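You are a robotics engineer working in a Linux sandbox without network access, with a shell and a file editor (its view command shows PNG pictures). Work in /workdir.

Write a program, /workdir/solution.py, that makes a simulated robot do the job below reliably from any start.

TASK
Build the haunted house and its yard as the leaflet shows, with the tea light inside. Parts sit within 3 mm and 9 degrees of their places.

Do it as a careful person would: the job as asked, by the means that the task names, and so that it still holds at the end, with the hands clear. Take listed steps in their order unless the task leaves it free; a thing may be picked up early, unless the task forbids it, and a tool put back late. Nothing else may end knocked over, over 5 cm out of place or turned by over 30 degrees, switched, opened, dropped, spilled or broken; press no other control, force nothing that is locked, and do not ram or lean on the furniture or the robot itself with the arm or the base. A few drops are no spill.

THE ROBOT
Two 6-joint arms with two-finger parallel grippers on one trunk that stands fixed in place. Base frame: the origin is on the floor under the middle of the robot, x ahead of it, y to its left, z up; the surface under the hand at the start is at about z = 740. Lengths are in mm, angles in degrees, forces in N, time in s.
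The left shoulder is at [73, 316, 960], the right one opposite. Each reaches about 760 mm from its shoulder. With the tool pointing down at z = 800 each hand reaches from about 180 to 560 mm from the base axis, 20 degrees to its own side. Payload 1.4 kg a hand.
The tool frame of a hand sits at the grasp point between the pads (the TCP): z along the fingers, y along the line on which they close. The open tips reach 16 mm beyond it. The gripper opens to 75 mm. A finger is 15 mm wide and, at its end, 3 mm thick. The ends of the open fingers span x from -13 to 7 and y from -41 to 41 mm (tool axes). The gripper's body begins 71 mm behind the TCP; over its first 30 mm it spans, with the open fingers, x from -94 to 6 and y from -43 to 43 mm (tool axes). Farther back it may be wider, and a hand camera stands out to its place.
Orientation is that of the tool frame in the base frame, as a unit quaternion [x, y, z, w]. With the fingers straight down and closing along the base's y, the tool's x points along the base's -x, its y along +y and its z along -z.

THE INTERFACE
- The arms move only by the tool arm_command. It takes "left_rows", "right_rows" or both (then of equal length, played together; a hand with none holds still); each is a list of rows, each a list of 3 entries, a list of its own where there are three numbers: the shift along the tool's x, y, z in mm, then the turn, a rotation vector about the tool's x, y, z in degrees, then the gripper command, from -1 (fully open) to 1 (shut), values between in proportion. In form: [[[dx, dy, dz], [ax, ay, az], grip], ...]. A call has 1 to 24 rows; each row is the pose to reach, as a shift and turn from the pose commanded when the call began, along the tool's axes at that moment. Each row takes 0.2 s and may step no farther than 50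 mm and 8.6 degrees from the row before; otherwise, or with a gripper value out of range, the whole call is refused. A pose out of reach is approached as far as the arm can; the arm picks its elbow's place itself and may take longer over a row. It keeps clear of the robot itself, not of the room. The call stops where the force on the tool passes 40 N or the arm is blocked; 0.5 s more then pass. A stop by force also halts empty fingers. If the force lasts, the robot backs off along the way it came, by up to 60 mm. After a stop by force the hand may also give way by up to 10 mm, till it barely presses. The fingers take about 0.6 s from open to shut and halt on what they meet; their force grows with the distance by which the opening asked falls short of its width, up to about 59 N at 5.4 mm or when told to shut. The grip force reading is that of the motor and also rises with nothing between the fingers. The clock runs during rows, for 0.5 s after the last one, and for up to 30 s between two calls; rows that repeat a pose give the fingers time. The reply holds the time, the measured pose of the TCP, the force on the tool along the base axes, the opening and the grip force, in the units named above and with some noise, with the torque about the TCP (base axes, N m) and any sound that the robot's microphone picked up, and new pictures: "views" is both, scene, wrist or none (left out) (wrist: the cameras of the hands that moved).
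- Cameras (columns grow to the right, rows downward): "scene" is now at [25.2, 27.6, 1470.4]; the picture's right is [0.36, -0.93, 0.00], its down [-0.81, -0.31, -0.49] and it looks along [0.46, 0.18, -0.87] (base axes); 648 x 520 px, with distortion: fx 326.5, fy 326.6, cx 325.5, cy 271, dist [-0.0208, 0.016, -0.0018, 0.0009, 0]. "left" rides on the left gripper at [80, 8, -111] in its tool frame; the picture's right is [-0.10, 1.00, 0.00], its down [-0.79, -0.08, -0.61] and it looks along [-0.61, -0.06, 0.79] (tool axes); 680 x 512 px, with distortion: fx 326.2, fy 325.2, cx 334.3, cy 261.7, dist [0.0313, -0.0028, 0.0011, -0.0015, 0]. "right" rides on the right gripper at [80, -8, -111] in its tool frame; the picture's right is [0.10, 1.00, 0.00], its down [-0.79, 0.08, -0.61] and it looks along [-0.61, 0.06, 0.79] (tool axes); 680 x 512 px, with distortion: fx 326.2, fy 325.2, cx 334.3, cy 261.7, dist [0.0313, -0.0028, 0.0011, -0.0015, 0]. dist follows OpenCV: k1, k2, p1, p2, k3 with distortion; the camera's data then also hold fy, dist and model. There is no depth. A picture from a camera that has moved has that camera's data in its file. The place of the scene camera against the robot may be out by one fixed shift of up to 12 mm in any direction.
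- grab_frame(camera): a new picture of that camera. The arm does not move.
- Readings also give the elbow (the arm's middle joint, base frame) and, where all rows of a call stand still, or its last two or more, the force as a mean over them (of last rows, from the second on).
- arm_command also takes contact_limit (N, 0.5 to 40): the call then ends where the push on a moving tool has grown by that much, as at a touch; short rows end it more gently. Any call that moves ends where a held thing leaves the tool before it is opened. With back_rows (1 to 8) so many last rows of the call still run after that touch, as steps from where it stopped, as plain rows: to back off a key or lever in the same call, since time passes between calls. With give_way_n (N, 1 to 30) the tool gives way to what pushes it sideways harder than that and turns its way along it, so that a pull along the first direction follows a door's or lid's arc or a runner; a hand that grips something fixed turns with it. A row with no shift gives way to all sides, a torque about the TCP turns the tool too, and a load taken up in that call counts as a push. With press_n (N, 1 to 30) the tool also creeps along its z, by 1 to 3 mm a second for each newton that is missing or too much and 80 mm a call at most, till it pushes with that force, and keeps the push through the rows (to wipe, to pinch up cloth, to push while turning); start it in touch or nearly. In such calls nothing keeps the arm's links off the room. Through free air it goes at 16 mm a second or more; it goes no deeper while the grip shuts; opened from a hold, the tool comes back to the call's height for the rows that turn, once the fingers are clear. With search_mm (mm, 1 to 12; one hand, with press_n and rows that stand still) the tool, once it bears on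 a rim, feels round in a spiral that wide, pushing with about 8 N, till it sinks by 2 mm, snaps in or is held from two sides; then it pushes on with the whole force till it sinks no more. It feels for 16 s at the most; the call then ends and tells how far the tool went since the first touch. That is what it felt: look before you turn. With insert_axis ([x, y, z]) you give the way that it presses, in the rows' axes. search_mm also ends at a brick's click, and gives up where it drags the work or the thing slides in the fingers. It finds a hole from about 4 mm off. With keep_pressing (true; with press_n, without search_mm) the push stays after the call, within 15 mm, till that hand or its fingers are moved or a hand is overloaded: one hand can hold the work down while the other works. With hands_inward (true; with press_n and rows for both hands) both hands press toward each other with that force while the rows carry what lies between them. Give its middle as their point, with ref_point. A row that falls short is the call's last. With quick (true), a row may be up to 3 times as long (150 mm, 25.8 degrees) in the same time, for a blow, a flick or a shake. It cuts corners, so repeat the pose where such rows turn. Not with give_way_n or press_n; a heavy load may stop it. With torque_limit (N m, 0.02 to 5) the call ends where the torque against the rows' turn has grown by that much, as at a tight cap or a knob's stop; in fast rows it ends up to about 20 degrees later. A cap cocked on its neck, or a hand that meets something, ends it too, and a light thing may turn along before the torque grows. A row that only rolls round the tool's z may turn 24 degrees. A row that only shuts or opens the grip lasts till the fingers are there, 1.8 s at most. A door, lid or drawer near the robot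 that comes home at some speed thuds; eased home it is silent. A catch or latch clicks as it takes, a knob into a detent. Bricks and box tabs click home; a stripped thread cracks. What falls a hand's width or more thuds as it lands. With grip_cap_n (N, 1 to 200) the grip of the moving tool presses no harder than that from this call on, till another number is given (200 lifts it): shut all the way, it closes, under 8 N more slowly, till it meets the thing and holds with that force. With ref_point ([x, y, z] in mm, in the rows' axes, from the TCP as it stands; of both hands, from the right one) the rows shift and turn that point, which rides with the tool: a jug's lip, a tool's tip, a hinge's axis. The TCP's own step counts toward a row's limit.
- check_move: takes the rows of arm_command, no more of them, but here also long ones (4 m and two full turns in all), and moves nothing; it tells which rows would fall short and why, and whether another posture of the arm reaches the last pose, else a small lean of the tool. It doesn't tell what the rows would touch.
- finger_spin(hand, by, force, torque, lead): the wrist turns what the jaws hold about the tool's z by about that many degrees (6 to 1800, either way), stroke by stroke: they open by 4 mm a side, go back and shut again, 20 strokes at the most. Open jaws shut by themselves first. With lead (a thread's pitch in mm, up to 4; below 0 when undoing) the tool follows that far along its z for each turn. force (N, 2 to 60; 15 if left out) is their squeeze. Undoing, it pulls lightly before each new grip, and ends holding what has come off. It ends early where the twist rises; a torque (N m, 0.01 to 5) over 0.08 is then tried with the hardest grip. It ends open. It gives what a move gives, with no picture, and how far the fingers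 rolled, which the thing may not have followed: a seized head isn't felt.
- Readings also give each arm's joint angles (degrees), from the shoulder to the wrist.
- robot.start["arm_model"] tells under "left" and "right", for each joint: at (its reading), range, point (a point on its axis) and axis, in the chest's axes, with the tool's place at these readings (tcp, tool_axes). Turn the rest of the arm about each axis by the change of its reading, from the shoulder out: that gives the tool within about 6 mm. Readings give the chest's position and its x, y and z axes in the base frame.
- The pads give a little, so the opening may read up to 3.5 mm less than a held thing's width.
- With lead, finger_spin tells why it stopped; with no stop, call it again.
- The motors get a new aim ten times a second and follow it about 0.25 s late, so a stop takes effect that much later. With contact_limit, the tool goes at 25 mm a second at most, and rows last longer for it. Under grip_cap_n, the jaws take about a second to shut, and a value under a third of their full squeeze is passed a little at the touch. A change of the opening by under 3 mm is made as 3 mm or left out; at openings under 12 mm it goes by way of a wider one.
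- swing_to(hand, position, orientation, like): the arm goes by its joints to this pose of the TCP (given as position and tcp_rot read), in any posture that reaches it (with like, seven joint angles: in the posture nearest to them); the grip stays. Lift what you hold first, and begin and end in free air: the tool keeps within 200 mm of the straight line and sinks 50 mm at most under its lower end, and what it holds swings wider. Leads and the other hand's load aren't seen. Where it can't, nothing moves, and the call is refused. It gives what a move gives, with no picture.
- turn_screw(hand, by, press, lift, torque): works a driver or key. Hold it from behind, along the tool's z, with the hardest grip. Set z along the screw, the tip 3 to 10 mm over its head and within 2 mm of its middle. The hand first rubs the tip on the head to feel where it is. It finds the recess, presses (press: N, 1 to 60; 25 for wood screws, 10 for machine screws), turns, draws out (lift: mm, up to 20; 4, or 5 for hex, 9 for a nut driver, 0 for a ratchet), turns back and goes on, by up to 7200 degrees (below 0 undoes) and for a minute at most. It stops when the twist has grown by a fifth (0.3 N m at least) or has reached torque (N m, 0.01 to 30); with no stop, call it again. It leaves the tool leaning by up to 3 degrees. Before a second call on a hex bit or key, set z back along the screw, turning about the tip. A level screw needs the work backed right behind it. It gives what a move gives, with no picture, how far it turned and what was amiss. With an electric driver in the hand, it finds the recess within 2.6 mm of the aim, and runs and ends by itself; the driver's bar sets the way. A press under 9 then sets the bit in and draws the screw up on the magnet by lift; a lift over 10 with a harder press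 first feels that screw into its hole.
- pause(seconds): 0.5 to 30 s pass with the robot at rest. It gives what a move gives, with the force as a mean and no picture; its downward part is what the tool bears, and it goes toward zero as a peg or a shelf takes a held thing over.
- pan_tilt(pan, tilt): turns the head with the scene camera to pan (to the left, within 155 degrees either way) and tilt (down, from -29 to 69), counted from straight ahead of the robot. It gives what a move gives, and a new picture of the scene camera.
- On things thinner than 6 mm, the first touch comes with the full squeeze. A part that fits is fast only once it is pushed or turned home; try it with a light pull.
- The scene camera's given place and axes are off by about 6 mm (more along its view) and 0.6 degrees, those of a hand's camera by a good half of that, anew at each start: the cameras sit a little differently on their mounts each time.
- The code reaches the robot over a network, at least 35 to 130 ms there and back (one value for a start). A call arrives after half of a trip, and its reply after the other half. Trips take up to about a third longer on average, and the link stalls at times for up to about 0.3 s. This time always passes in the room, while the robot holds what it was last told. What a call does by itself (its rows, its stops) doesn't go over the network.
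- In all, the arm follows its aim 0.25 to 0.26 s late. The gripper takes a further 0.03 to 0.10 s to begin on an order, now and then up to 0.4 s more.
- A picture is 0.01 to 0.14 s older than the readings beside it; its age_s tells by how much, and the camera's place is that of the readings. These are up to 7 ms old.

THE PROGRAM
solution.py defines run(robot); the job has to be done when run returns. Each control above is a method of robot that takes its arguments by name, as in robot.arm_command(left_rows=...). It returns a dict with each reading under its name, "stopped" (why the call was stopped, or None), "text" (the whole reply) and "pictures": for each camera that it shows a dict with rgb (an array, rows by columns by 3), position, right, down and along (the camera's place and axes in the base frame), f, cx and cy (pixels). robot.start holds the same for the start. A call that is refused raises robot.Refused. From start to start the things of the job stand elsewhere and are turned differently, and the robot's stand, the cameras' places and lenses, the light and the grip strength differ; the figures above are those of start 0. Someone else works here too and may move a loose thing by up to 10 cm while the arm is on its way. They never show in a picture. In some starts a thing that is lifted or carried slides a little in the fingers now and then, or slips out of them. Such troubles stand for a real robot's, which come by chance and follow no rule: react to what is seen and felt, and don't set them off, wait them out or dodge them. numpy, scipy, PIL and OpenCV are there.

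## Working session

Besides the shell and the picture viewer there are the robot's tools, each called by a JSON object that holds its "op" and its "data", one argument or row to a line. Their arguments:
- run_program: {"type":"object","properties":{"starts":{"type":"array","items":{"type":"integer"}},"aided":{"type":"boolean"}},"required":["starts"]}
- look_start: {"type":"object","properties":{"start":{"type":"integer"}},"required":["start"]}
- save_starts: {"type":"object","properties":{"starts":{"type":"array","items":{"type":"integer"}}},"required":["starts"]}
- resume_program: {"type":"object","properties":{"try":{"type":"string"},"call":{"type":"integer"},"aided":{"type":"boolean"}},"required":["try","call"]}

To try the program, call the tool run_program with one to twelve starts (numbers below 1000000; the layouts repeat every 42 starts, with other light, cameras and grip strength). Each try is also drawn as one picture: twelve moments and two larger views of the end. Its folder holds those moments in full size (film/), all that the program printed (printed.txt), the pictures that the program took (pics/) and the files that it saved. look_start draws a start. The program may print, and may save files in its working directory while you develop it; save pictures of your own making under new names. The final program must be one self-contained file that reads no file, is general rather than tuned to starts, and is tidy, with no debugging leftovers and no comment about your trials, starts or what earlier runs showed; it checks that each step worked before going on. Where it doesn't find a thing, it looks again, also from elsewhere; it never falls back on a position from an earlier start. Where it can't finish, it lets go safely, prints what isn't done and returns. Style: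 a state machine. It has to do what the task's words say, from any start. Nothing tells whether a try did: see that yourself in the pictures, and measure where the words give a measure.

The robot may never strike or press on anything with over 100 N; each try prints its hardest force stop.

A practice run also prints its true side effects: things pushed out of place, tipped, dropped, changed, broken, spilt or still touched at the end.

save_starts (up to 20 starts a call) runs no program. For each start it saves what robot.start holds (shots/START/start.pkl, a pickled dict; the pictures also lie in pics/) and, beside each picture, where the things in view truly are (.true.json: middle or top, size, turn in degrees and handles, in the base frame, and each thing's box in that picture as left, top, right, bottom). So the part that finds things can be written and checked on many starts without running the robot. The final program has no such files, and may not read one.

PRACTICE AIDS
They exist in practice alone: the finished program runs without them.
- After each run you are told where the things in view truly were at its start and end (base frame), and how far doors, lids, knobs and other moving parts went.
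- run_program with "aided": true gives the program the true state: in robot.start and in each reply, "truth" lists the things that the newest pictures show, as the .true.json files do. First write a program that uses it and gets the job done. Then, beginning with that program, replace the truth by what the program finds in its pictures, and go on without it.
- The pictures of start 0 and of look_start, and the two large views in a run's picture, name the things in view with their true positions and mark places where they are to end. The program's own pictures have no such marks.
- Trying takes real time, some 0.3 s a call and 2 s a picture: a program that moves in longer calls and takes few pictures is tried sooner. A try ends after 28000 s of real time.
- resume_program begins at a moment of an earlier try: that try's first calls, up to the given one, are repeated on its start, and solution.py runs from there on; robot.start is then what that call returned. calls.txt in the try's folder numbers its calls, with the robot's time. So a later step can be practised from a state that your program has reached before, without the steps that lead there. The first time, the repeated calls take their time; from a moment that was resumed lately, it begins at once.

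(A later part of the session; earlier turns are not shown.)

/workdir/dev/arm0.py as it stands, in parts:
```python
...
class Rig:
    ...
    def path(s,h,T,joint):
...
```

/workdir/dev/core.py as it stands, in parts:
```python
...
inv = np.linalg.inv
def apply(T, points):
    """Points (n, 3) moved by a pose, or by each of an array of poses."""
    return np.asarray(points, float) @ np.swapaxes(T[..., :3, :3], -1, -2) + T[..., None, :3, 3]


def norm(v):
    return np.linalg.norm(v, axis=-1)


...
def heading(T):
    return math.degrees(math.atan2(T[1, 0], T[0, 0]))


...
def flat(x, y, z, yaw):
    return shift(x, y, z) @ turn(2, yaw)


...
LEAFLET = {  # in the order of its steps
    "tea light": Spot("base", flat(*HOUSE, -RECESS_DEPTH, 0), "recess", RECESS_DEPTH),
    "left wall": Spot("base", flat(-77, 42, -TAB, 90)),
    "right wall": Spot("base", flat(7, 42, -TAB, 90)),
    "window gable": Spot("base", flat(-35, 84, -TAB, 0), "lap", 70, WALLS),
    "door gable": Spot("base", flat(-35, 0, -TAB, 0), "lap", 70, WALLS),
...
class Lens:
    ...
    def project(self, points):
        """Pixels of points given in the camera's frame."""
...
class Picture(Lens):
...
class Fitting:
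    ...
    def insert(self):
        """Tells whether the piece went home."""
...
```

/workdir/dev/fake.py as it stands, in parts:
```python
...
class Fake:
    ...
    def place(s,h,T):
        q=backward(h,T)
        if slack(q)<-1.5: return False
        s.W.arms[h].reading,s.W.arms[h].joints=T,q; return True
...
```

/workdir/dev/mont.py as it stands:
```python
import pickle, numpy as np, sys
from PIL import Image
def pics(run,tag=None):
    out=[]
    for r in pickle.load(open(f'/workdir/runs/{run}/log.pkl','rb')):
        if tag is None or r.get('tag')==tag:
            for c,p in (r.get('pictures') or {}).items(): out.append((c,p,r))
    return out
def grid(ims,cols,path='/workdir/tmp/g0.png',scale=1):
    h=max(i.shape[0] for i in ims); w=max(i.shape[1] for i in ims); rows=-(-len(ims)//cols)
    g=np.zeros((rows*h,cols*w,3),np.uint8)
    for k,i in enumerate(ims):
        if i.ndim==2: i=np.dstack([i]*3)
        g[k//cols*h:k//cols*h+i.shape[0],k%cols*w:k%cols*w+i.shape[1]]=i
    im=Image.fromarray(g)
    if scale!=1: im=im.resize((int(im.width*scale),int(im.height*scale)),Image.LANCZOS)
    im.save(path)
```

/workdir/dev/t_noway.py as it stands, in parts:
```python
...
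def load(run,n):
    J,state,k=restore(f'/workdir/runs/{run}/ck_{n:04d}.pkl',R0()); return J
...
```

```bash
cd /workdir; diff dev/final_053.py dev/core.py; awk '{ if (length($0)>m) m=length($0) } END {print m}' dev/core.py; cp dev/core.py dev/final_058.py; cp dev/core.py solution.py
```

```text
519,520c519,520
< def half_foot(name):
<     """Half the length of the part of a plate that stands in a slot."""
---
> def half_foot(name, height=3.0):
>     """Half the length of the part of a plate that stands in a slot, up to some height."""
522c522,528
<     return outline[outline[:, 1] < 3, 0].max()
---
>     return outline[outline[:, 1] < height, 0].max()
> 
> 
> def may_topple(name, spot):
>     """Whether a top-heavy plate could sink into a slot of the base with one shoulder, and catch on its end with the other."""
>     return name in TOP_HEAVY and any(
>         spot is place and abs(half_foot(owner) - half_foot(name, TAB + 1)) < 2.5 for owner, place in LEAFLET.items())
1631c1637
<             extra = STOP_COST * (4 if spot.board == "base" and not onward else 1)
---
>             extra = STOP_COST * (4 if spot.board == "base" and not onward or may_topple(self.name, spot) else 1)
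2205a2212,2222
>     def over_a_rack(self):
>         """Tool poses in reach that hold the piece over a rack, those with the most room under them first."""
>         room = Room(self.belief)
>         tools = np.array([room.poses[rack] @ flat(x, y, 0, yaw) @ turn(0, 180) for rack in RACKS
>                           for x in (-60, 0, 60) for y in (-70, -20, 30) for yaw in range(0, 360, 30)])
>         way_down = np.array([shift(z=height) for height in (170, 120, 70, 30)])
>         spare = [self.belief.slack(self.side, self.belief.postures(self.side, level @ tools)) for level in way_down]
>         tools = tools[np.min(spare, 0) > 5][::3]
>         free = [room.clearance(self.side, way_down @ tool, alone=True, rough=True).sum() for tool in tools]
>         return way_down[0] @ tools[np.argsort(free)[::-1]]
> 
2207c2224,2225
<         """Lower the piece onto whatever is under it, and let go."""
---
>         """Lower the piece onto a rack, and let go."""
>         self.finder.view(self.side, self.over_a_rack())
132
```

{"op": "run_program", "data": {
  "starts": [813,830,831,833,836,837,838,839,841,843,845,848]
}}

```text
start 813: the program ran to its end; ended at 984 s after 646 calls; force stops 0; side effects: none; picture: runs/058_start813/film.png
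truly, at the start (base frame, mm): yard base middle [389.0, 51.0, 746.0], turned -88.0 degrees; side wall middle [382.0, 417.0, 783.0], turned -93.0 degrees; side wall middle [375.0, 281.0, 783.0], turned -93.0 degrees; window gable middle [535.0, 273.0, 805.0], turned -93.0 degrees; door gable middle [542.0, 409.0, 805.0], turned -93.0 degrees; chimney ridge middle [316.0, 407.0, 775.0], turned -93.0 degrees; bat cutout middle [310.0, 273.0, 765.0], turned -93.0 degrees; forked tree middle [456.0, 405.0, 800.0], turned -93.0 degrees; tall tree middle [450.0, 286.0, 805.0], turned -93.0 degrees; gravestone cutout middle [463.0, -115.0, 768.0], turned -90.0 degrees; gravestone cutout middle [463.0, -250.0, 768.0], turned -90.0 degrees; ghost cutout middle [463.0, -185.0, 777.0], turned -90.0 degrees; yard pumpkin middle [463.0, -318.0, 770.0], turned -90.0 degrees; picket fence middle [533.0, -160.0, 767.0], turned -90.0 degrees; picket fence middle [533.0, -280.0, 767.0], turned -90.0 degrees; roof board middle [377.0, -90.0, 763.0], turned -165.0 degrees
truly, at the end (base frame, mm): yard base middle [389.0, 51.0, 746.0], turned -88.0 degrees; side wall middle [429.0, 129.0, 783.0], turned 2.0 degrees; side wall middle [431.0, 45.0, 783.0], turned 2.0 degrees; window gable middle [472.0, 89.0, 806.0], turned -88.0 degrees; door gable middle [388.0, 86.0, 806.0], turned -88.0 degrees; chimney ridge middle [420.0, 87.0, 875.0], turned 2.0 degrees; bat cutout middle [368.0, 86.0, 880.0], turned -86.0 degrees; forked tree middle [447.0, -21.0, 800.0], turned -88.0 degrees; tall tree middle [447.0, -21.0, 813.0], turned 2.0 degrees; gravestone cutout middle [373.0, 2.0, 768.0], turned -88.0 degrees; gravestone cutout middle [374.0, -42.0, 768.0], turned -88.0 degrees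; ghost cutout middle [334.0, 134.0, 777.0], turned -88.0 degrees; yard pumpkin middle [332.0, 27.0, 770.0], turned -88.0 degrees; picket fence middle [291.0, 117.0, 768.0], turned -88.0 degrees; picket fence middle [295.0, -22.0, 768.0], turned -88.0 degrees; roof board middle [431.0, 47.0, 848.0], turned -88.0 degrees
The haunted house and its yard are built.

start 830: the program ran to its end; ended at 920 s after 611 calls; force stops 0; side effects: none; picture: runs/058_start830/film.png
truly, at the start (base frame, mm): yard base middle [454.0, 108.0, 746.0], turned -91.0 degrees; side wall middle [383.0, 463.0, 783.0], turned -91.0 degrees; side wall middle [381.0, 327.0, 783.0], turned -91.0 degrees; window gable middle [541.0, 325.0, 805.0], turned -91.0 degrees; door gable middle [543.0, 460.0, 805.0], turned -91.0 degrees; chimney ridge middle [318.0, 451.0, 775.0], turned -91.0 degrees; bat cutout middle [315.0, 317.0, 765.0], turned -91.0 degrees; forked tree middle [458.0, 454.0, 800.0], turned -91.0 degrees; tall tree middle [456.0, 334.0, 805.0], turned -91.0 degrees; gravestone cutout middle [441.0, -62.0, 768.0], turned -91.0 degrees; gravestone cutout middle [439.0, -197.0, 768.0], turned -91.0 degrees; ghost cutout middle [440.0, -132.0, 777.0], turned -91.0 degrees; yard pumpkin middle [438.0, -265.0, 770.0], turned -91.0 degrees; picket fence middle [511.0, -108.0, 767.0], turned -91.0 degrees; picket fence middle [509.0, -228.0, 767.0], turned -91.0 degrees; roof board middle [336.0, -53.0, 763.0], turned 5.0 degrees
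truly, at the end (base frame, mm): yard base middle [454.0, 108.0, 746.0], turned -91.0 degrees; side wall middle [497.0, 185.0, 783.0], turned -1.0 degrees; side wall middle [496.0, 101.0, 783.0], turned -1.0 degrees; window gable middle [539.0, 142.0, 806.0], turned -91.0 degrees; door gable middle [455.0, 143.0, 806.0], turned -91.0 degrees; chimney ridge middle [487.0, 143.0, 875.0], turned -1.0 degrees; bat cutout middle [435.0, 143.0, 880.0], turned -91.0 degrees; forked tree middle [508.0, 33.0, 800.0], turned -91.0 degrees; tall tree middle [508.0, 33.0, 813.0], turned -1.0 degrees; gravestone cutout middle [435.0, 60.0, 768.0], turned -91.0 degrees; gravestone cutout middle [435.0, 16.0, 768.0], turned -91.0 degrees; ghost cutout middle [403.0, 194.0, 777.0], turned -91.0 degrees; yard pumpkin middle [396.0, 87.0, 770.0], turned -91.0 degrees; picket fence middle [359.0, 180.0, 768.0], turned -91.0 degrees; picket fence middle [357.0, 40.0, 768.0], turned -91.0 degrees; roof board middle [496.0, 102.0, 848.0], turned -91.0 degrees
The haunted house and its yard are built.

start 831: the program ran to its end; ended at 985 s after 646 calls; force stops 0; side effects: none; picture: runs/058_start831/film.png
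truly, at the start (base frame, mm): yard base middle [488.0, 5.0, 746.0], turned -91.0 degrees; side wall middle [428.0, 352.0, 783.0], turned -88.0 degrees; side wall middle [433.0, 216.0, 783.0], turned -88.0 degrees; window gable middle [593.0, 223.0, 805.0], turned -88.0 degrees; door gable middle [588.0, 359.0, 805.0], turned -88.0 degrees; chimney ridge middle [364.0, 336.0, 775.0], turned -88.0 degrees; bat cutout middle [369.0, 202.0, 765.0], turned -88.0 degrees; forked tree middle [503.0, 347.0, 800.0], turned -88.0 degrees; tall tree middle [508.0, 227.0, 805.0], turned -88.0 degrees; gravestone cutout middle [524.0, -168.0, 768.0], turned -90.0 degrees; gravestone cutout middle [523.0, -303.0, 768.0], turned -90.0 degrees; ghost cutout middle [524.0, -238.0, 777.0], turned -90.0 degrees; yard pumpkin middle [523.0, -371.0, 770.0], turned -90.0 degrees; picket fence middle [594.0, -213.0, 767.0], turned -90.0 degrees; picket fence middle [593.0, -333.0, 767.0], turned -90.0 degrees; roof board middle [401.0, -176.0, 763.0], turned -96.0 degrees
truly, at the end (base frame, mm): yard base middle [486.0, 4.0, 746.0], turned -91.0 degrees; side wall middle [529.0, 80.0, 783.0], turned -1.0 degrees; side wall middle [528.0, -3.0, 783.0], turned -1.0 degrees; window gable middle [570.0, 38.0, 806.0], turned -91.0 degrees; door gable middle [486.0, 39.0, 806.0], turned 89.0 degrees; chimney ridge middle [519.0, 39.0, 875.0], turned -1.0 degrees; bat cutout middle [467.0, 40.0, 880.0], turned -91.0 degrees; forked tree middle [539.0, -71.0, 800.0], turned -91.0 degrees; tall tree middle [539.0, -71.0, 813.0], turned -1.0 degrees; gravestone cutout middle [467.0, -43.0, 768.0], turned -91.0 degrees; gravestone cutout middle [466.0, -87.0, 768.0], turned -91.0 degrees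; ghost cutout middle [435.0, 91.0, 777.0], turned -91.0 degrees; yard pumpkin middle [427.0, -17.0, 770.0], turned -91.0 degrees; picket fence middle [391.0, 77.0, 768.0], turned -91.0 degrees; picket fence middle [388.0, -64.0, 768.0], turned -91.0 degrees; roof board middle [527.0, -2.0, 848.0], turned -91.0 degrees
The haunted house and its yard are built.

start 833: the program ran to its end; ended at 869 s after 582 calls; force stops 0; side effects: none; picture: runs/058_start833/film.png
truly, at the start (base frame, mm): yard base middle [410.0, 11.0, 746.0], turned -81.0 degrees; side wall middle [314.0, 365.0, 783.0], turned -90.0 degrees; side wall middle [314.0, 229.0, 783.0], turned -90.0 degrees; window gable middle [474.0, 228.0, 805.0], turned -90.0 degrees; door gable middle [474.0, 364.0, 805.0], turned -90.0 degrees; chimney ridge middle [249.0, 352.0, 775.0], turned -90.0 degrees; bat cutout middle [249.0, 217.0, 765.0], turned -90.0 degrees; forked tree middle [389.0, 357.0, 800.0], turned -90.0 degrees; tall tree middle [389.0, 237.0, 805.0], turned -90.0 degrees; gravestone cutout middle [426.0, -174.0, 768.0], turned -91.0 degrees; gravestone cutout middle [425.0, -309.0, 768.0], turned -91.0 degrees; ghost cutout middle [426.0, -244.0, 777.0], turned -91.0 degrees; yard pumpkin middle [424.0, -377.0, 770.0], turned -91.0 degrees; picket fence middle [496.0, -220.0, 767.0], turned -91.0 degrees; picket fence middle [494.0, -340.0, 767.0], turned -91.0 degrees; roof board middle [326.0, -203.0, 763.0], turned -91.0 degrees
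truly, at the end (base frame, mm): yard base middle [410.0, 11.0, 746.0], turned -81.0 degrees; side wall middle [439.0, 94.0, 783.0], turned 9.0 degrees; side wall middle [452.0, 11.0, 783.0], turned 9.0 degrees; window gable middle [487.0, 59.0, 806.0], turned -81.0 degrees; door gable middle [404.0, 46.0, 806.0], turned -81.0 degrees; chimney ridge middle [436.0, 51.0, 875.0], turned 9.0 degrees; bat cutout middle [384.0, 43.0, 880.0], turned -81.0 degrees; forked tree middle [476.0, -53.0, 800.0], turned -81.0 degrees; tall tree middle [476.0, -53.0, 813.0], turned 9.0 degrees; gravestone cutout middle [399.0, -39.0, 768.0], turned -81.0 degrees; gravestone cutout middle [406.0, -82.0, 768.0], turned -81.0 degrees; ghost cutout middle [345.0, 87.0, 777.0], turned -81.0 degrees; yard pumpkin middle [356.0, -19.0, 770.0], turned -81.0 degrees; picket fence middle [304.0, 66.0, 768.0], turned -81.0 degrees; picket fence middle [326.0, -73.0, 768.0], turned -81.0 degrees; roof board middle [439.0, 93.0, 848.0], turned 99.0 degrees
The haunted house and its yard are built.

start 836: the program ran to its end; ended at 871 s after 566 calls; force stops 0; side effects: none; picture: runs/058_start836/film.png
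truly, at the start (base frame, mm): yard base middle [508.0, -2.0, 746.0], turned -89.0 degrees; side wall middle [370.0, 368.0, 783.0], turned -89.0 degrees; side wall middle [373.0, 232.0, 783.0], turned -89.0 degrees; window gable middle [533.0, 236.0, 805.0], turned -89.0 degrees; door gable middle [530.0, 372.0, 805.0], turned -89.0 degrees; chimney ridge middle [305.0, 353.0, 775.0], turned -89.0 degrees; bat cutout middle [308.0, 218.0, 765.0], turned -89.0 degrees; forked tree middle [445.0, 362.0, 800.0], turned -89.0 degrees; tall tree middle [448.0, 242.0, 805.0], turned -89.0 degrees; gravestone cutout middle [465.0, -160.0, 768.0], turned -90.0 degrees; gravestone cutout middle [465.0, -295.0, 768.0], turned -90.0 degrees; ghost cutout middle [465.0, -230.0, 777.0], turned -90.0 degrees; yard pumpkin middle [465.0, -363.0, 770.0], turned -90.0 degrees; picket fence middle [535.0, -205.0, 767.0], turned -90.0 degrees; picket fence middle [535.0, -325.0, 767.0], turned -90.0 degrees; roof board middle [365.0, -190.0, 763.0], turned -90.0 degrees
truly, at the end (base frame, mm): yard base middle [391.0, 21.0, 746.0], turned -69.0 degrees; side wall middle [402.0, 108.0, 783.0], turned 21.0 degrees; side wall middle [432.0, 29.0, 783.0], turned 21.0 degrees; window gable middle [456.0, 83.0, 806.0], turned -69.0 degrees; door gable middle [378.0, 53.0, 806.0], turned -69.0 degrees; chimney ridge middle [408.0, 65.0, 875.0], turned 21.0 degrees; bat cutout middle [359.0, 46.0, 880.0], turned -69.0 degrees; forked tree middle [468.0, -29.0, 800.0], turned -69.0 degrees; tall tree middle [468.0, -29.0, 813.0], turned 21.0 degrees; gravestone cutout middle [391.0, -31.0, 768.0], turned -69.0 degrees; gravestone cutout middle [407.0, -72.0, 768.0], turned -69.0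 degrees; ghost cutout middle [312.0, 81.0, 777.0], turned -69.0 degrees; yard pumpkin middle [344.0, -21.0, 770.0], turned -69.0 degrees; picket fence middle [276.0, 52.0, 768.0], turned -69.0 degrees; picket fence middle [326.0, -79.0, 768.0], turned -69.0 degrees; roof board middle [403.0, 106.0, 848.0], turned 111.0 degrees
The haunted house and its yard are built.

start 837: the program ran to its end; ended at 1004 s after 655 calls; force stops 0; side effects: none; picture: runs/058_start837/film.png
truly, at the start (base frame, mm): yard base middle [458.0, 12.0, 746.0], turned -89.0 degrees; side wall middle [363.0, 345.0, 783.0], turned -91.0 degrees; side wall middle [362.0, 209.0, 783.0], turned -91.0 degrees; window gable middle [522.0, 207.0, 805.0], turned -91.0 degrees; door gable middle [523.0, 343.0, 805.0], turned -91.0 degrees; chimney ridge middle [298.0, 332.0, 775.0], turned -91.0 degrees; bat cutout middle [297.0, 197.0, 765.0], turned -91.0 degrees; forked tree middle [438.0, 336.0, 800.0], turned -91.0 degrees; tall tree middle [437.0, 216.0, 805.0], turned -91.0 degrees; gravestone cutout middle [471.0, -160.0, 768.0], turned -96.0 degrees; gravestone cutout middle [457.0, -294.0, 768.0], turned -96.0 degrees; ghost cutout middle [464.0, -230.0, 777.0], turned -96.0 degrees; yard pumpkin middle [450.0, -362.0, 770.0], turned -96.0 degrees; picket fence middle [536.0, -212.0, 767.0], turned -96.0 degrees; picket fence middle [524.0, -331.0, 767.0], turned -96.0 degrees; roof board middle [314.0, -151.0, 763.0], turned -138.0 degrees
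truly, at the end (base frame, mm): yard base middle [455.0, 10.0, 746.0], turned -89.0 degrees; side wall middle [496.0, 88.0, 783.0], turned 1.0 degrees; side wall middle [498.0, 4.0, 783.0], turned 1.0 degrees; window gable middle [539.0, 46.0, 806.0], turned -89.0 degrees; door gable middle [455.0, 45.0, 806.0], turned -89.0 degrees; chimney ridge middle [487.0, 46.0, 875.0], turned 1.0 degrees; bat cutout middle [435.0, 45.0, 880.0], turned -90.0 degrees; forked tree middle [511.0, -63.0, 800.0], turned -89.0 degrees; tall tree middle [511.0, -64.0, 813.0], turned 1.0 degrees; gravestone cutout middle [438.0, -38.0, 768.0], turned -89.0 degrees; gravestone cutout middle [439.0, -83.0, 768.0], turned -89.0 degrees; ghost cutout middle [402.0, 94.0, 777.0], turned -89.0 degrees; yard pumpkin middle [397.0, -13.0, 770.0], turned -89.0 degrees; picket fence middle [358.0, 78.0, 768.0], turned -89.0 degrees; picket fence middle [360.0, -62.0, 768.0], turned -89.0 degrees; roof board middle [497.0, 5.0, 848.0], turned -89.0 degrees
The haunted house and its yard are built.

start 838: the program ran to its end; ended at 1045 s after 649 calls; force stops 0; side effects: none; picture: runs/058_start838/film.png
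truly, at the start (base frame, mm): yard base middle [443.0, 22.0, 746.0], turned -91.0 degrees; side wall middle [377.0, 356.0, 783.0], turned -89.0 degrees; side wall middle [380.0, 220.0, 783.0], turned -89.0 degrees; window gable middle [540.0, 224.0, 805.0], turned -89.0 degrees; door gable middle [537.0, 360.0, 805.0], turned -89.0 degrees; chimney ridge middle [312.0, 342.0, 775.0], turned -89.0 degrees; bat cutout middle [315.0, 207.0, 765.0], turned -89.0 degrees; forked tree middle [452.0, 350.0, 800.0], turned -89.0 degrees; tall tree middle [454.0, 230.0, 805.0], turned -89.0 degrees; gravestone cutout middle [465.0, -170.0, 768.0], turned -90.0 degrees; gravestone cutout middle [466.0, -305.0, 768.0], turned -90.0 degrees; ghost cutout middle [466.0, -240.0, 777.0], turned -90.0 degrees; yard pumpkin middle [466.0, -373.0, 770.0], turned -90.0 degrees; picket fence middle [536.0, -215.0, 767.0], turned -90.0 degrees; picket fence middle [536.0, -335.0, 767.0], turned -90.0 degrees; roof board middle [345.0, -176.0, 763.0], turned -56.0 degrees
truly, at the end (base frame, mm): yard base middle [441.0, 20.0, 746.0], turned -91.0 degrees; side wall middle [485.0, 96.0, 783.0], turned -1.0 degrees; side wall middle [483.0, 12.0, 783.0], turned -1.0 degrees; window gable middle [526.0, 53.0, 806.0], turned -91.0 degrees; door gable middle [442.0, 55.0, 806.0], turned -91.0 degrees; chimney ridge middle [474.0, 55.0, 875.0], turned -1.0 degrees; bat cutout middle [422.0, 56.0, 880.0], turned -92.0 degrees; forked tree middle [494.0, -55.0, 800.0], turned -91.0 degrees; tall tree middle [494.0, -55.0, 813.0], turned -1.0 degrees; gravestone cutout middle [422.0, -27.0, 768.0], turned -91.0 degrees; gravestone cutout middle [420.0, -71.0, 768.0], turned -91.0 degrees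; ghost cutout middle [391.0, 106.0, 777.0], turned -91.0 degrees; yard pumpkin middle [382.0, 0.0, 770.0], turned -91.0 degrees; picket fence middle [346.0, 93.0, 768.0], turned -91.0 degrees; picket fence middle [343.0, -47.0, 768.0], turned -91.0 degrees; roof board middle [482.0, 14.0, 848.0], turned -91.0 degrees
The haunted house and its yard are built.

start 839: the program ran to its end; ended at 919 s after 577 calls; force stops 0; side effects: none; picture: runs/058_start839/film.png
truly, at the start (base frame, mm): yard base middle [525.0, 110.0, 746.0], turned -90.0 degrees; side wall middle [422.0, 451.0, 783.0], turned -91.0 degrees; side wall middle [420.0, 315.0, 783.0], turned -91.0 degrees; window gable middle [580.0, 312.0, 805.0], turned -91.0 degrees; door gable middle [582.0, 448.0, 805.0], turned -91.0 degrees; chimney ridge middle [357.0, 439.0, 775.0], turned -91.0 degrees; bat cutout middle [354.0, 304.0, 765.0], turned -91.0 degrees; forked tree middle [497.0, 442.0, 800.0], turned -91.0 degrees; tall tree middle [495.0, 322.0, 805.0], turned -91.0 degrees; gravestone cutout middle [500.0, -69.0, 768.0], turned -92.0 degrees; gravestone cutout middle [496.0, -204.0, 768.0], turned -92.0 degrees; ghost cutout middle [498.0, -139.0, 777.0], turned -92.0 degrees; yard pumpkin middle [494.0, -272.0, 770.0], turned -92.0 degrees; picket fence middle [569.0, -116.0, 767.0], turned -92.0 degrees; picket fence middle [565.0, -236.0, 767.0], turned -92.0 degrees; roof board middle [411.0, -72.0, 763.0], turned 11.0 degrees
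truly, at the end (base frame, mm): yard base middle [405.0, 109.0, 746.0], turned -80.0 degrees; side wall middle [432.0, 193.0, 783.0], turned 10.0 degrees; side wall middle [447.0, 110.0, 783.0], turned 10.0 degrees; window gable middle [481.0, 159.0, 806.0], turned -80.0 degrees; door gable middle [399.0, 144.0, 806.0], turned -80.0 degrees; chimney ridge middle [431.0, 150.0, 875.0], turned 10.0 degrees; bat cutout middle [379.0, 140.0, 880.0], turned -82.0 degrees; forked tree middle [472.0, 47.0, 800.0], turned -79.0 degrees; tall tree middle [473.0, 47.0, 813.0], turned 11.0 degrees; gravestone cutout middle [396.0, 59.0, 768.0], turned -80.0 degrees; gravestone cutout middle [404.0, 15.0, 768.0], turned -80.0 degrees; ghost cutout middle [338.0, 184.0, 777.0], turned -80.0 degrees; yard pumpkin middle [352.0, 77.0, 770.0], turned -80.0 degrees; picket fence middle [298.0, 161.0, 768.0], turned -80.0 degrees; picket fence middle [323.0, 23.0, 768.0], turned -80.0 degrees; roof board middle [447.0, 112.0, 848.0], turned -80.0 degrees
pick: the tea light is not where it was
The haunted house and its yard are built.

start 841: the program ran to its end; ended at 902 s after 605 calls; force stops 0; side effects: none; picture: runs/058_start841/film.png
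truly, at the start (base frame, mm): yard base middle [390.0, 17.0, 746.0], turned -93.0 degrees; side wall middle [255.0, 363.0, 783.0], turned -91.0 degrees; side wall middle [253.0, 227.0, 783.0], turned -91.0 degrees; window gable middle [413.0, 225.0, 805.0], turned -91.0 degrees; door gable middle [415.0, 361.0, 805.0], turned -91.0 degrees; chimney ridge middle [189.0, 351.0, 775.0], turned -91.0 degrees; bat cutout middle [187.0, 216.0, 765.0], turned -91.0 degrees; forked tree middle [330.0, 354.0, 800.0], turned -91.0 degrees; tall tree middle [328.0, 234.0, 805.0], turned -91.0 degrees; gravestone cutout middle [340.0, -157.0, 768.0], turned -85.0 degrees; gravestone cutout middle [350.0, -292.0, 768.0], turned -85.0 degrees; ghost cutout middle [345.0, -227.0, 777.0], turned -85.0 degrees; yard pumpkin middle [356.0, -359.0, 770.0], turned -85.0 degrees; picket fence middle [413.0, -196.0, 767.0], turned -85.0 degrees; picket fence middle [423.0, -316.0, 767.0], turned -85.0 degrees; roof board middle [262.0, -168.0, 763.0], turned -162.0 degrees
truly, at the end (base frame, mm): yard base middle [390.0, 18.0, 746.0], turned -92.0 degrees; side wall middle [435.0, 93.0, 783.0], turned -2.0 degrees; side wall middle [431.0, 9.0, 783.0], turned -2.0 degrees; window gable middle [475.0, 49.0, 806.0], turned -92.0 degrees; door gable middle [391.0, 53.0, 806.0], turned -92.0 degrees; chimney ridge middle [423.0, 52.0, 875.0], turned -3.0 degrees; bat cutout middle [371.0, 54.0, 880.0], turned -92.0 degrees; forked tree middle [441.0, -59.0, 800.0], turned -92.0 degrees; tall tree middle [441.0, -59.0, 813.0], turned -2.0 degrees; gravestone cutout middle [369.0, -29.0, 768.0], turned -92.0 degrees; gravestone cutout middle [368.0, -73.0, 768.0], turned -92.0 degrees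; ghost cutout middle [341.0, 105.0, 777.0], turned -92.0 degrees; yard pumpkin middle [331.0, -2.0, 770.0], turned -92.0 degrees; picket fence middle [296.0, 92.0, 768.0], turned -92.0 degrees; picket fence middle [291.0, -48.0, 768.0], turned -92.0 degrees; roof board middle [431.0, 11.0, 848.0], turned -92.0 degrees
The haunted house and its yard are built.

start 843: the program ran to its end; ended at 1126 s after 747 calls; force stops 0; side effects: none; picture: runs/058_start843/film.png
truly, at the start (base frame, mm): yard base middle [503.0, 67.0, 746.0], turned -86.0 degrees; side wall middle [435.0, 413.0, 783.0], turned -88.0 degrees; side wall middle [439.0, 278.0, 783.0], turned -88.0 degrees; window gable middle [599.0, 282.0, 805.0], turned -88.0 degrees; door gable middle [595.0, 418.0, 805.0], turned -88.0 degrees; chimney ridge middle [371.0, 398.0, 775.0], turned -88.0 degrees; bat cutout middle [374.0, 264.0, 765.0], turned -88.0 degrees; forked tree middle [510.0, 408.0, 800.0], turned -88.0 degrees; tall tree middle [514.0, 288.0, 805.0], turned -88.0 degrees; gravestone cutout middle [515.0, -104.0, 768.0], turned -86.0 degrees; gravestone cutout middle [523.0, -238.0, 768.0], turned -86.0 degrees; ghost cutout middle [519.0, -174.0, 777.0], turned -86.0 degrees; yard pumpkin middle [528.0, -306.0, 770.0], turned -86.0 degrees; picket fence middle [587.0, -144.0, 767.0], turned -86.0 degrees; picket fence middle [595.0, -264.0, 767.0], turned -86.0 degrees; roof board middle [417.0, -140.0, 763.0], turned -86.0 degrees
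truly, at the end (base frame, mm): yard base middle [501.0, 67.0, 746.0], turned -86.0 degrees; side wall middle [538.0, 147.0, 783.0], turned 4.0 degrees; side wall middle [544.0, 63.0, 783.0], turned 4.0 degrees; window gable middle [583.0, 108.0, 806.0], turned -86.0 degrees; door gable middle [499.0, 103.0, 806.0], turned -86.0 degrees; chimney ridge middle [531.0, 105.0, 875.0], turned 4.0 degrees; bat cutout middle [479.0, 102.0, 880.0], turned -86.0 degrees; forked tree middle [561.0, -2.0, 800.0], turned -86.0 degrees; tall tree middle [561.0, -2.0, 813.0], turned 4.0 degrees; gravestone cutout middle [487.0, 18.0, 768.0], turned -86.0 degrees; gravestone cutout middle [490.0, -26.0, 768.0], turned -86.0 degrees; ghost cutout middle [444.0, 149.0, 777.0], turned -86.0 degrees; yard pumpkin middle [445.0, 41.0, 770.0], turned -86.0 degrees; picket fence middle [401.0, 131.0, 768.0], turned -86.0 degrees; picket fence middle [410.0, -9.0, 768.0], turned -86.0 degrees; roof board middle [543.0, 65.0, 848.0], turned -86.0 degrees
pick: a pose is out of the left arm's reach
The haunted house and its yard are built.

start 845: the program ran to its end; ended at 1149 s after 691 calls; force stops 0; side effects: none; picture: runs/058_start845/film.png
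truly, at the start (base frame, mm): yard base middle [450.0, 129.0, 746.0], turned -177.0 degrees; side wall middle [439.0, 464.0, 783.0], turned -88.0 degrees; side wall middle [443.0, 328.0, 783.0], turned -88.0 degrees; window gable middle [603.0, 333.0, 805.0], turned -88.0 degrees; chimney ridge middle [374.0, 449.0, 775.0], turned -88.0 degrees; bat cutout middle [378.0, 314.0, 765.0], turned -88.0 degrees; forked tree middle [514.0, 459.0, 800.0], turned -88.0 degrees; tall tree middle [518.0, 339.0, 805.0], turned -88.0 degrees; gravestone cutout middle [526.0, -62.0, 768.0], turned -99.0 degrees; gravestone cutout middle [505.0, -195.0, 768.0], turned -99.0 degrees; ghost cutout middle [515.0, -131.0, 777.0], turned -99.0 degrees; yard pumpkin middle [494.0, -263.0, 770.0], turned -99.0 degrees; picket fence middle [588.0, -117.0, 767.0], turned -99.0 degrees; picket fence middle [569.0, -236.0, 767.0], turned -99.0 degrees; roof board middle [422.0, -76.0, 763.0], turned -99.0 degrees; roof board middle [408.0, -167.0, 763.0], turned -99.0 degrees
truly, at the end (base frame, mm): yard base middle [388.0, 106.0, 746.0], turned -178.0 degrees; side wall middle [466.0, 67.0, 783.0], turned -88.0 degrees; side wall middle [382.0, 63.0, 783.0], turned -88.0 degrees; window gable middle [426.0, 23.0, 806.0], turned -178.0 degrees; door gable middle [423.0, 107.0, 806.0], turned -178.0 degrees; chimney ridge middle [424.0, 75.0, 875.0], turned -88.0 degrees; bat cutout middle [422.0, 127.0, 880.0], turned -178.0 degrees; forked tree middle [316.0, 47.0, 800.0], turned -178.0 degrees; tall tree middle [316.0, 47.0, 813.0], turned -87.0 degrees; gravestone cutout middle [339.0, 122.0, 768.0], turned -177.0 degrees; gravestone cutout middle [295.0, 120.0, 768.0], turned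 -178.0 degrees; ghost cutout middle [471.0, 161.0, 777.0], turned -178.0 degrees; yard pumpkin middle [363.0, 163.0, 770.0], turned -178.0 degrees; picket fence middle [453.0, 205.0, 768.0], turned -178.0 degrees; picket fence middle [314.0, 199.0, 768.0], turned -178.0 degrees; roof board middle [384.0, 64.0, 848.0], turned -178.0 degrees
arrange: the right wall has moved
The haunted house and its yard are built.

start 848: the program ran to its end; ended at 1121 s after 776 calls; force stops 0; side effects: none; picture: runs/058_start848/film.png
truly, at the start (base frame, mm): yard base middle [475.0, 10.0, 746.0], turned -90.0 degrees; side wall middle [393.0, 349.0, 783.0], turned -90.0 degrees; side wall middle [393.0, 213.0, 783.0], turned -90.0 degrees; window gable middle [553.0, 213.0, 805.0], turned -90.0 degrees; door gable middle [553.0, 349.0, 805.0], turned -90.0 degrees; chimney ridge middle [328.0, 336.0, 775.0], turned -90.0 degrees; bat cutout middle [328.0, 201.0, 765.0], turned -90.0 degrees; forked tree middle [468.0, 341.0, 800.0], turned -90.0 degrees; tall tree middle [468.0, 221.0, 805.0], turned -90.0 degrees; gravestone cutout middle [465.0, -160.0, 768.0], turned -90.0 degrees; gravestone cutout middle [465.0, -295.0, 768.0], turned -90.0 degrees; ghost cutout middle [465.0, -230.0, 777.0], turned -90.0 degrees; yard pumpkin middle [465.0, -363.0, 770.0], turned -90.0 degrees; picket fence middle [535.0, -205.0, 767.0], turned -90.0 degrees; picket fence middle [535.0, -325.0, 767.0], turned -90.0 degrees; roof board middle [387.0, -138.0, 763.0], turned -83.0 degrees
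truly, at the end (base frame, mm): yard base middle [474.0, 11.0, 746.0], turned -90.0 degrees; side wall middle [517.0, 88.0, 783.0], turned 0.0 degrees; side wall middle [516.0, 4.0, 783.0], turned 0.0 degrees; window gable middle [558.0, 46.0, 806.0], turned -90.0 degrees; door gable middle [474.0, 46.0, 806.0], turned -90.0 degrees; chimney ridge middle [507.0, 46.0, 875.0], turned 0.0 degrees; bat cutout middle [455.0, 46.0, 880.0], turned -90.0 degrees; forked tree middle [529.0, -63.0, 800.0], turned -90.0 degrees; tall tree middle [529.0, -63.0, 813.0], turned 0.0 degrees; gravestone cutout middle [456.0, -37.0, 768.0], turned -90.0 degrees; gravestone cutout middle [456.0, -81.0, 768.0], turned -90.0 degrees; ghost cutout middle [423.0, 96.0, 777.0], turned -90.0 degrees; yard pumpkin middle [416.0, -11.0, 770.0], turned -90.0 degrees; picket fence middle [379.0, 81.0, 768.0], turned -90.0 degrees; picket fence middle [378.0, -59.0, 768.0], turned -90.0 degrees; roof board middle [516.0, 5.0, 848.0], turned -90.0 degrees
fit: the pumpkin does not go in
fit: the pumpkin does not go in
The haunted house and its yard are built.
```

```bash
cd /workdir; cmp solution.py dev/final_058.py && cmp solution.py runs/058_start848/solution.py && echo same; ls runs | grep 058; for d in runs/058_*; do ls $d/film | tr '\n' ' '; echo; done | head -3; python - <<'E'
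from PIL import Image
import glob
print(Image.open(sorted(glob.glob('/workdir/runs/058_start848/film/*.png'))[-1]).size)
E
cat > tmp/fin.py <<'E'
import sys,glob,os,json; sys.path.insert(0,'/workdir/dev')
from mont import *
from PIL import ImageDraw
import core as C
END={813:(389,51,-88),830:(454,108,-91),831:(486,4,-91),833:(410,11,-81),836:(391,21,-69),837:(455,10,-89),838:(441,20,-91),839:(405,109,-80),841:(390,18,-92),843:(501,67,-86),845:(388,106,-178),848:(474,11,-90)}
ims=[]
for s,(x,y,a) in END.items():
    d=f'/workdir/runs/058_start{s}'
    js=sorted(glob.glob(d+'/pics/*_scene.json'),key=lambda n:int(os.path.basename(n).split('_')[0]))[-1]
    J=json.load(open(js)); im=Image.open(sorted(glob.glob(d+'/film/*.png'))[-1]).convert('RGB'); J['rgb']=np.zeros((520,648,3)); P=C.Picture('scene',J)
    u,v=P.project(C.apply(np.linalg.inv(P.given),[[x+20,y,800]]))[0]*im.width/648; r=70*im.width/648
    c=im.crop((int(u-r),int(v-r),int(u+r),int(v+r))).resize((480,480),Image.LANCZOS); ImageDraw.Draw(c).text((4,4),str(s),fill=(255,0,0)); ims.append(np.array(c))
grid(ims,4)
E
python tmp/fin.py
```

```text
same
058_start813
058_start830
058_start831
058_start833
058_start836
058_start837
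058_start838
058_start839
058_start841
058_start843
058_start845
058_start848
00_0s.png 01_35s.png 02_84s.png 03_136s.png 04_185s.png 05_259s.png 06_345s.png 07_454s.png 08_593s.png 09_734s.png 10_860s.png 11_984s.png 
00_0s.png 01_36s.png 02_81s.png 03_130s.png 04_181s.png 05_242s.png 06_317s.png 07_420s.png 08_548s.png 09_674s.png 10_795s.png 11_920s.png 
00_0s.png 01_32s.png 02_99s.png 03_138s.png 04_196s.png 05_257s.png 06_374s.png 07_486s.png 08_601s.png 09_705s.png 10_874s.png 11_985s.png 
(640, 400)
```

View /workdir/tmp/g0.png

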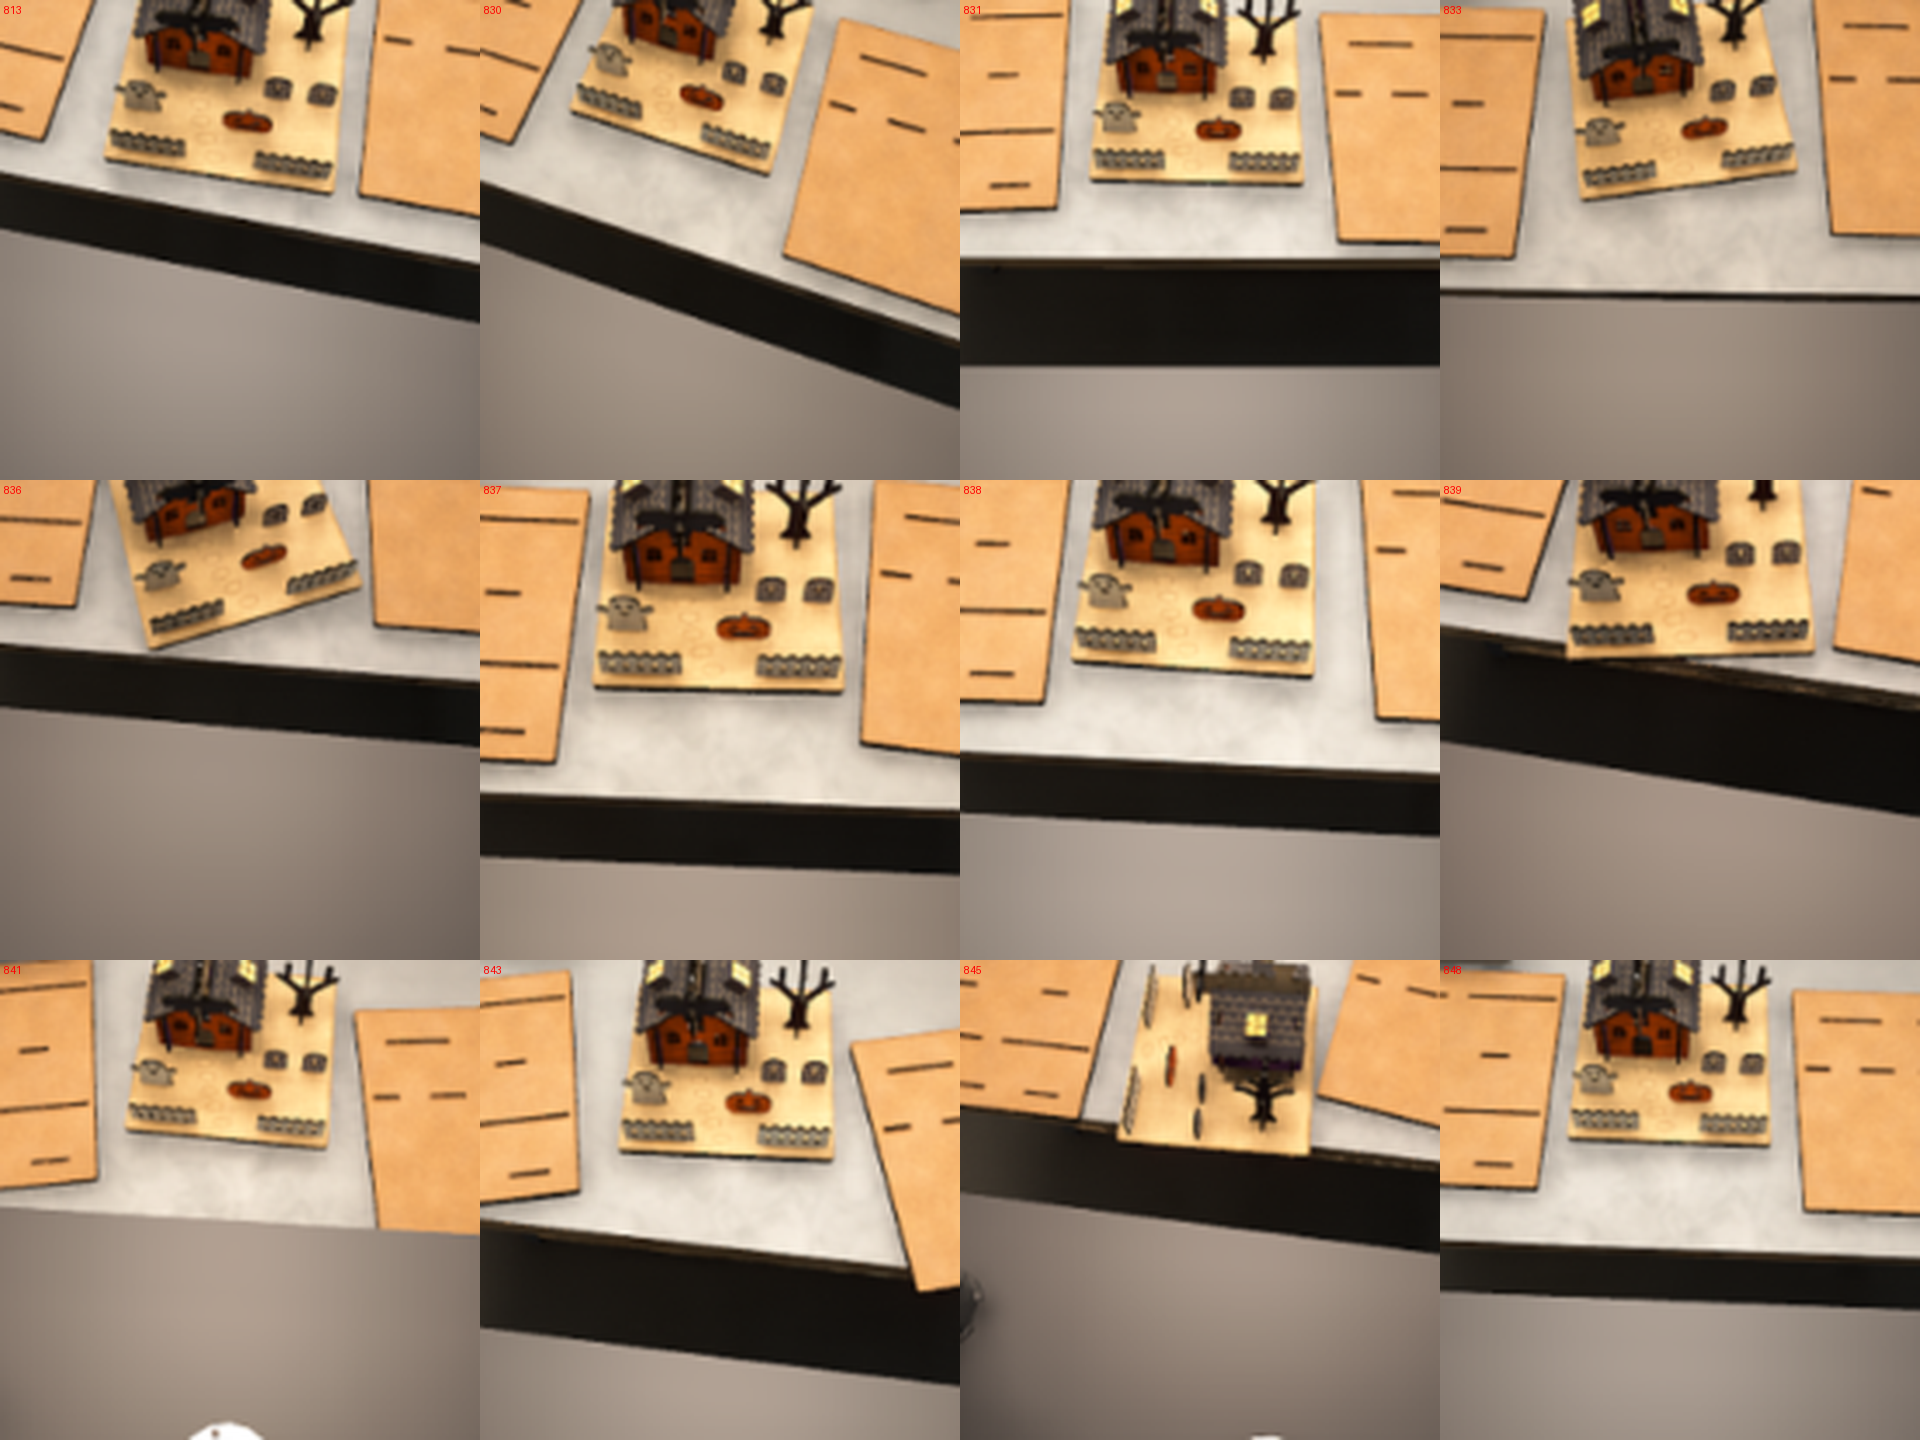

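```bash
cd /workdir; cat > tmp/fin.py <<'E'
import sys,glob,os,json; sys.path.insert(0,'/workdir/dev')
from mont import *
from PIL import ImageDraw
import core as C
END={813:(389,51,-88),830:(454,108,-91),831:(486,4,-91),833:(410,11,-81),836:(391,21,-69),837:(455,10,-89),838:(441,20,-91),839:(405,109,-80),841:(390,18,-92),843:(501,67,-86),845:(388,106,-178),848:(474,11,-90)}
ims=[]
for s,(x,y,a) in END.items():
    d=f'/workdir/runs/058_start{s}'
    js=sorted(glob.glob(d+'/pics/*_scene.json'),key=lambda n:int(os.path.basename(n).split('_')[0]))[-1]
    J=json.load(open(js)); J['rgb']=np.zeros((520,648,3)); P=C.Picture('scene',J)
    h=C.apply(C.flat(x,y,752,a),[[-35,42,50]])
    u,v=P.project(C.apply(np.linalg.inv(P.given),h))[0]; u=320+(u-324)*400/520; v=v*400/520; r=34
    F=sorted(glob.glob(d+'/film/*.png'))
    for k in (4,5,6,11):
        c=Image.open(F[k]).convert('RGB').crop((int(u-r),int(v-r),int(u+r),int(v+r))).resize((245,245),Image.LANCZOS)
        ImageDraw.Draw(c).text((4,4),f'{s} {os.path.basename(F[k])[3:-4]}',fill=(255,0,0)); ims.append(np.array(c))
grid(ims,8)
# true end x,y,yaw: walls, gables, ridge, bat, trees, graves, ghost, pumpkin, fences, roof
T={813:'429 129 2 431 45 2 472 89 -88 388 86 -88 420 87 2 368 86 -86 447 -21 -88 447 -21 2 373 2 -88 374 -42 -88 334 134 -88 332 27 -88 291 117 -88 295 -22 -88 431 47 -88',
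830:'497 185 -1 496 101 -1 539 142 -91 455 143 -91 487 143 -1 435 143 -91 508 33 -91 508 33 -1 435 60 -91 435 16 -91 403 194 -91 396 87 -91 359 180 -91 357 40 -91 496 102 -91',
831:'529 80 -1 528 -3 -1 570 38 -91 486 39 89 519 39 -1 467 40 -91 539 -71 -91 539 -71 -1 467 -43 -91 466 -87 -91 435 91 -91 427 -17 -91 391 77 -91 388 -64 -91 527 -2 -91',
833:'439 94 9 452 11 9 487 59 -81 404 46 -81 436 51 9 384 43 -81 476 -53 -81 476 -53 9 399 -39 -81 406 -82 -81 345 87 -81 356 -19 -81 304 66 -81 326 -73 -81 439 93 99',
836:'402 108 21 432 29 21 456 83 -69 378 53 -69 408 65 21 359 46 -69 468 -29 -69 468 -29 21 391 -31 -69 407 -72 -69 312 81 -69 344 -21 -69 276 52 -69 326 -79 -69 403 106 111',
837:'496 88 1 498 4 1 539 46 -89 455 45 -89 487 46 1 435 45 -90 511 -63 -89 511 -64 1 438 -38 -89 439 -83 -89 402 94 -89 397 -13 -89 358 78 -89 360 -62 -89 497 5 -89',
838:'485 96 -1 483 12 -1 526 53 -91 442 55 -91 474 55 -1 422 56 -92 494 -55 -91 494 -55 -1 422 -27 -91 420 -71 -91 391 106 -91 382 0 -91 346 93 -91 343 -47 -91 482 14 -91',
839:'432 193 10 447 110 10 481 159 -80 399 144 -80 431 150 10 379 140 -82 472 47 -79 473 47 11 396 59 -80 404 15 -80 338 184 -80 352 77 -80 298 161 -80 323 23 -80 447 112 -80',
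841:'435 93 -2 431 9 -2 475 49 -92 391 53 -92 423 52 -3 371 54 -92 441 -59 -92 441 -59 -2 369 -29 -92 368 -73 -92 341 105 -92 331 -2 -92 296 92 -92 291 -48 -92 431 11 -92',
843:'538 147 4 544 63 4 583 108 -86 499 103 -86 531 105 4 479 102 -86 561 -2 -86 561 -2 4 487 18 -86 490 -26 -86 444 149 -86 445 41 -86 401 131 -86 410 -9 -86 543 65 -86',
845:'466 67 -88 382 63 -88 426 23 -178 423 107 -178 424 75 -88 422 127 -178 316 47 -178 316 47 -87 339 122 -177 295 120 -178 471 161 -178 363 163 -178 453 205 -178 314 199 -178 384 64 -178',
848:'517 88 0 516 4 0 558 46 -90 474 46 -90 507 46 0 455 46 -90 529 -63 -90 529 -63 0 456 -37 -90 456 -81 -90 423 96 -90 416 -11 -90 379 81 -90 378 -59 -90 516 5 -90'}
N=['left wall','right wall','window gable','door gable','ridge','bat','forked tree','tall tree','left gravestone','right gravestone','ghost','pumpkin','left fence','right fence']
for s,t in T.items():
    x,y,a=END[s]; t=np.array(t.split(),float).reshape(-1,3); loc=C.apply(np.linalg.inv(C.flat(x,y,0,a)),np.c_[t[:,:2],0*t[:,0]])[:,:2]
    e=[np.linalg.norm(loc[i]-C.LEAFLET[n].place[:2,3]) for i,n in enumerate(N)]; an=[abs((t[i,2]-a-C.heading(C.LEAFLET[n].place)+90)%180-90) for i,n in enumerate(N)]
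    print(s,'max %.1f mm %.0f deg'%(max(e),max(an)),'roof',(loc[-1]-C.HOUSE).round(1))
E
python tmp/fin.py
```

```text
813 max 0.8 mm 2 deg roof [40.5 -0.2]
830 max 0.8 mm 0 deg roof [40.3  0.1]
831 max 1.4 mm 0 deg roof [40.3 -0.9]
833 max 1.0 mm 0 deg roof [-41.5  -0.5]
836 max 1.2 mm 0 deg roof [-40.1  -0.3]
837 max 1.0 mm 1 deg roof [40.7 -0.1]
838 max 1.6 mm 1 deg roof [40.3 -0.9]
839 max 1.7 mm 2 deg roof [39.3 -0.1]
841 max 1.8 mm 1 deg roof [40.6 -0.8]
843 max 1.5 mm 0 deg roof [39.9 -0.2]
845 max 1.7 mm 1 deg roof [40.5 -0.2]
848 max 1.0 mm 0 deg roof [41.  0.]
```

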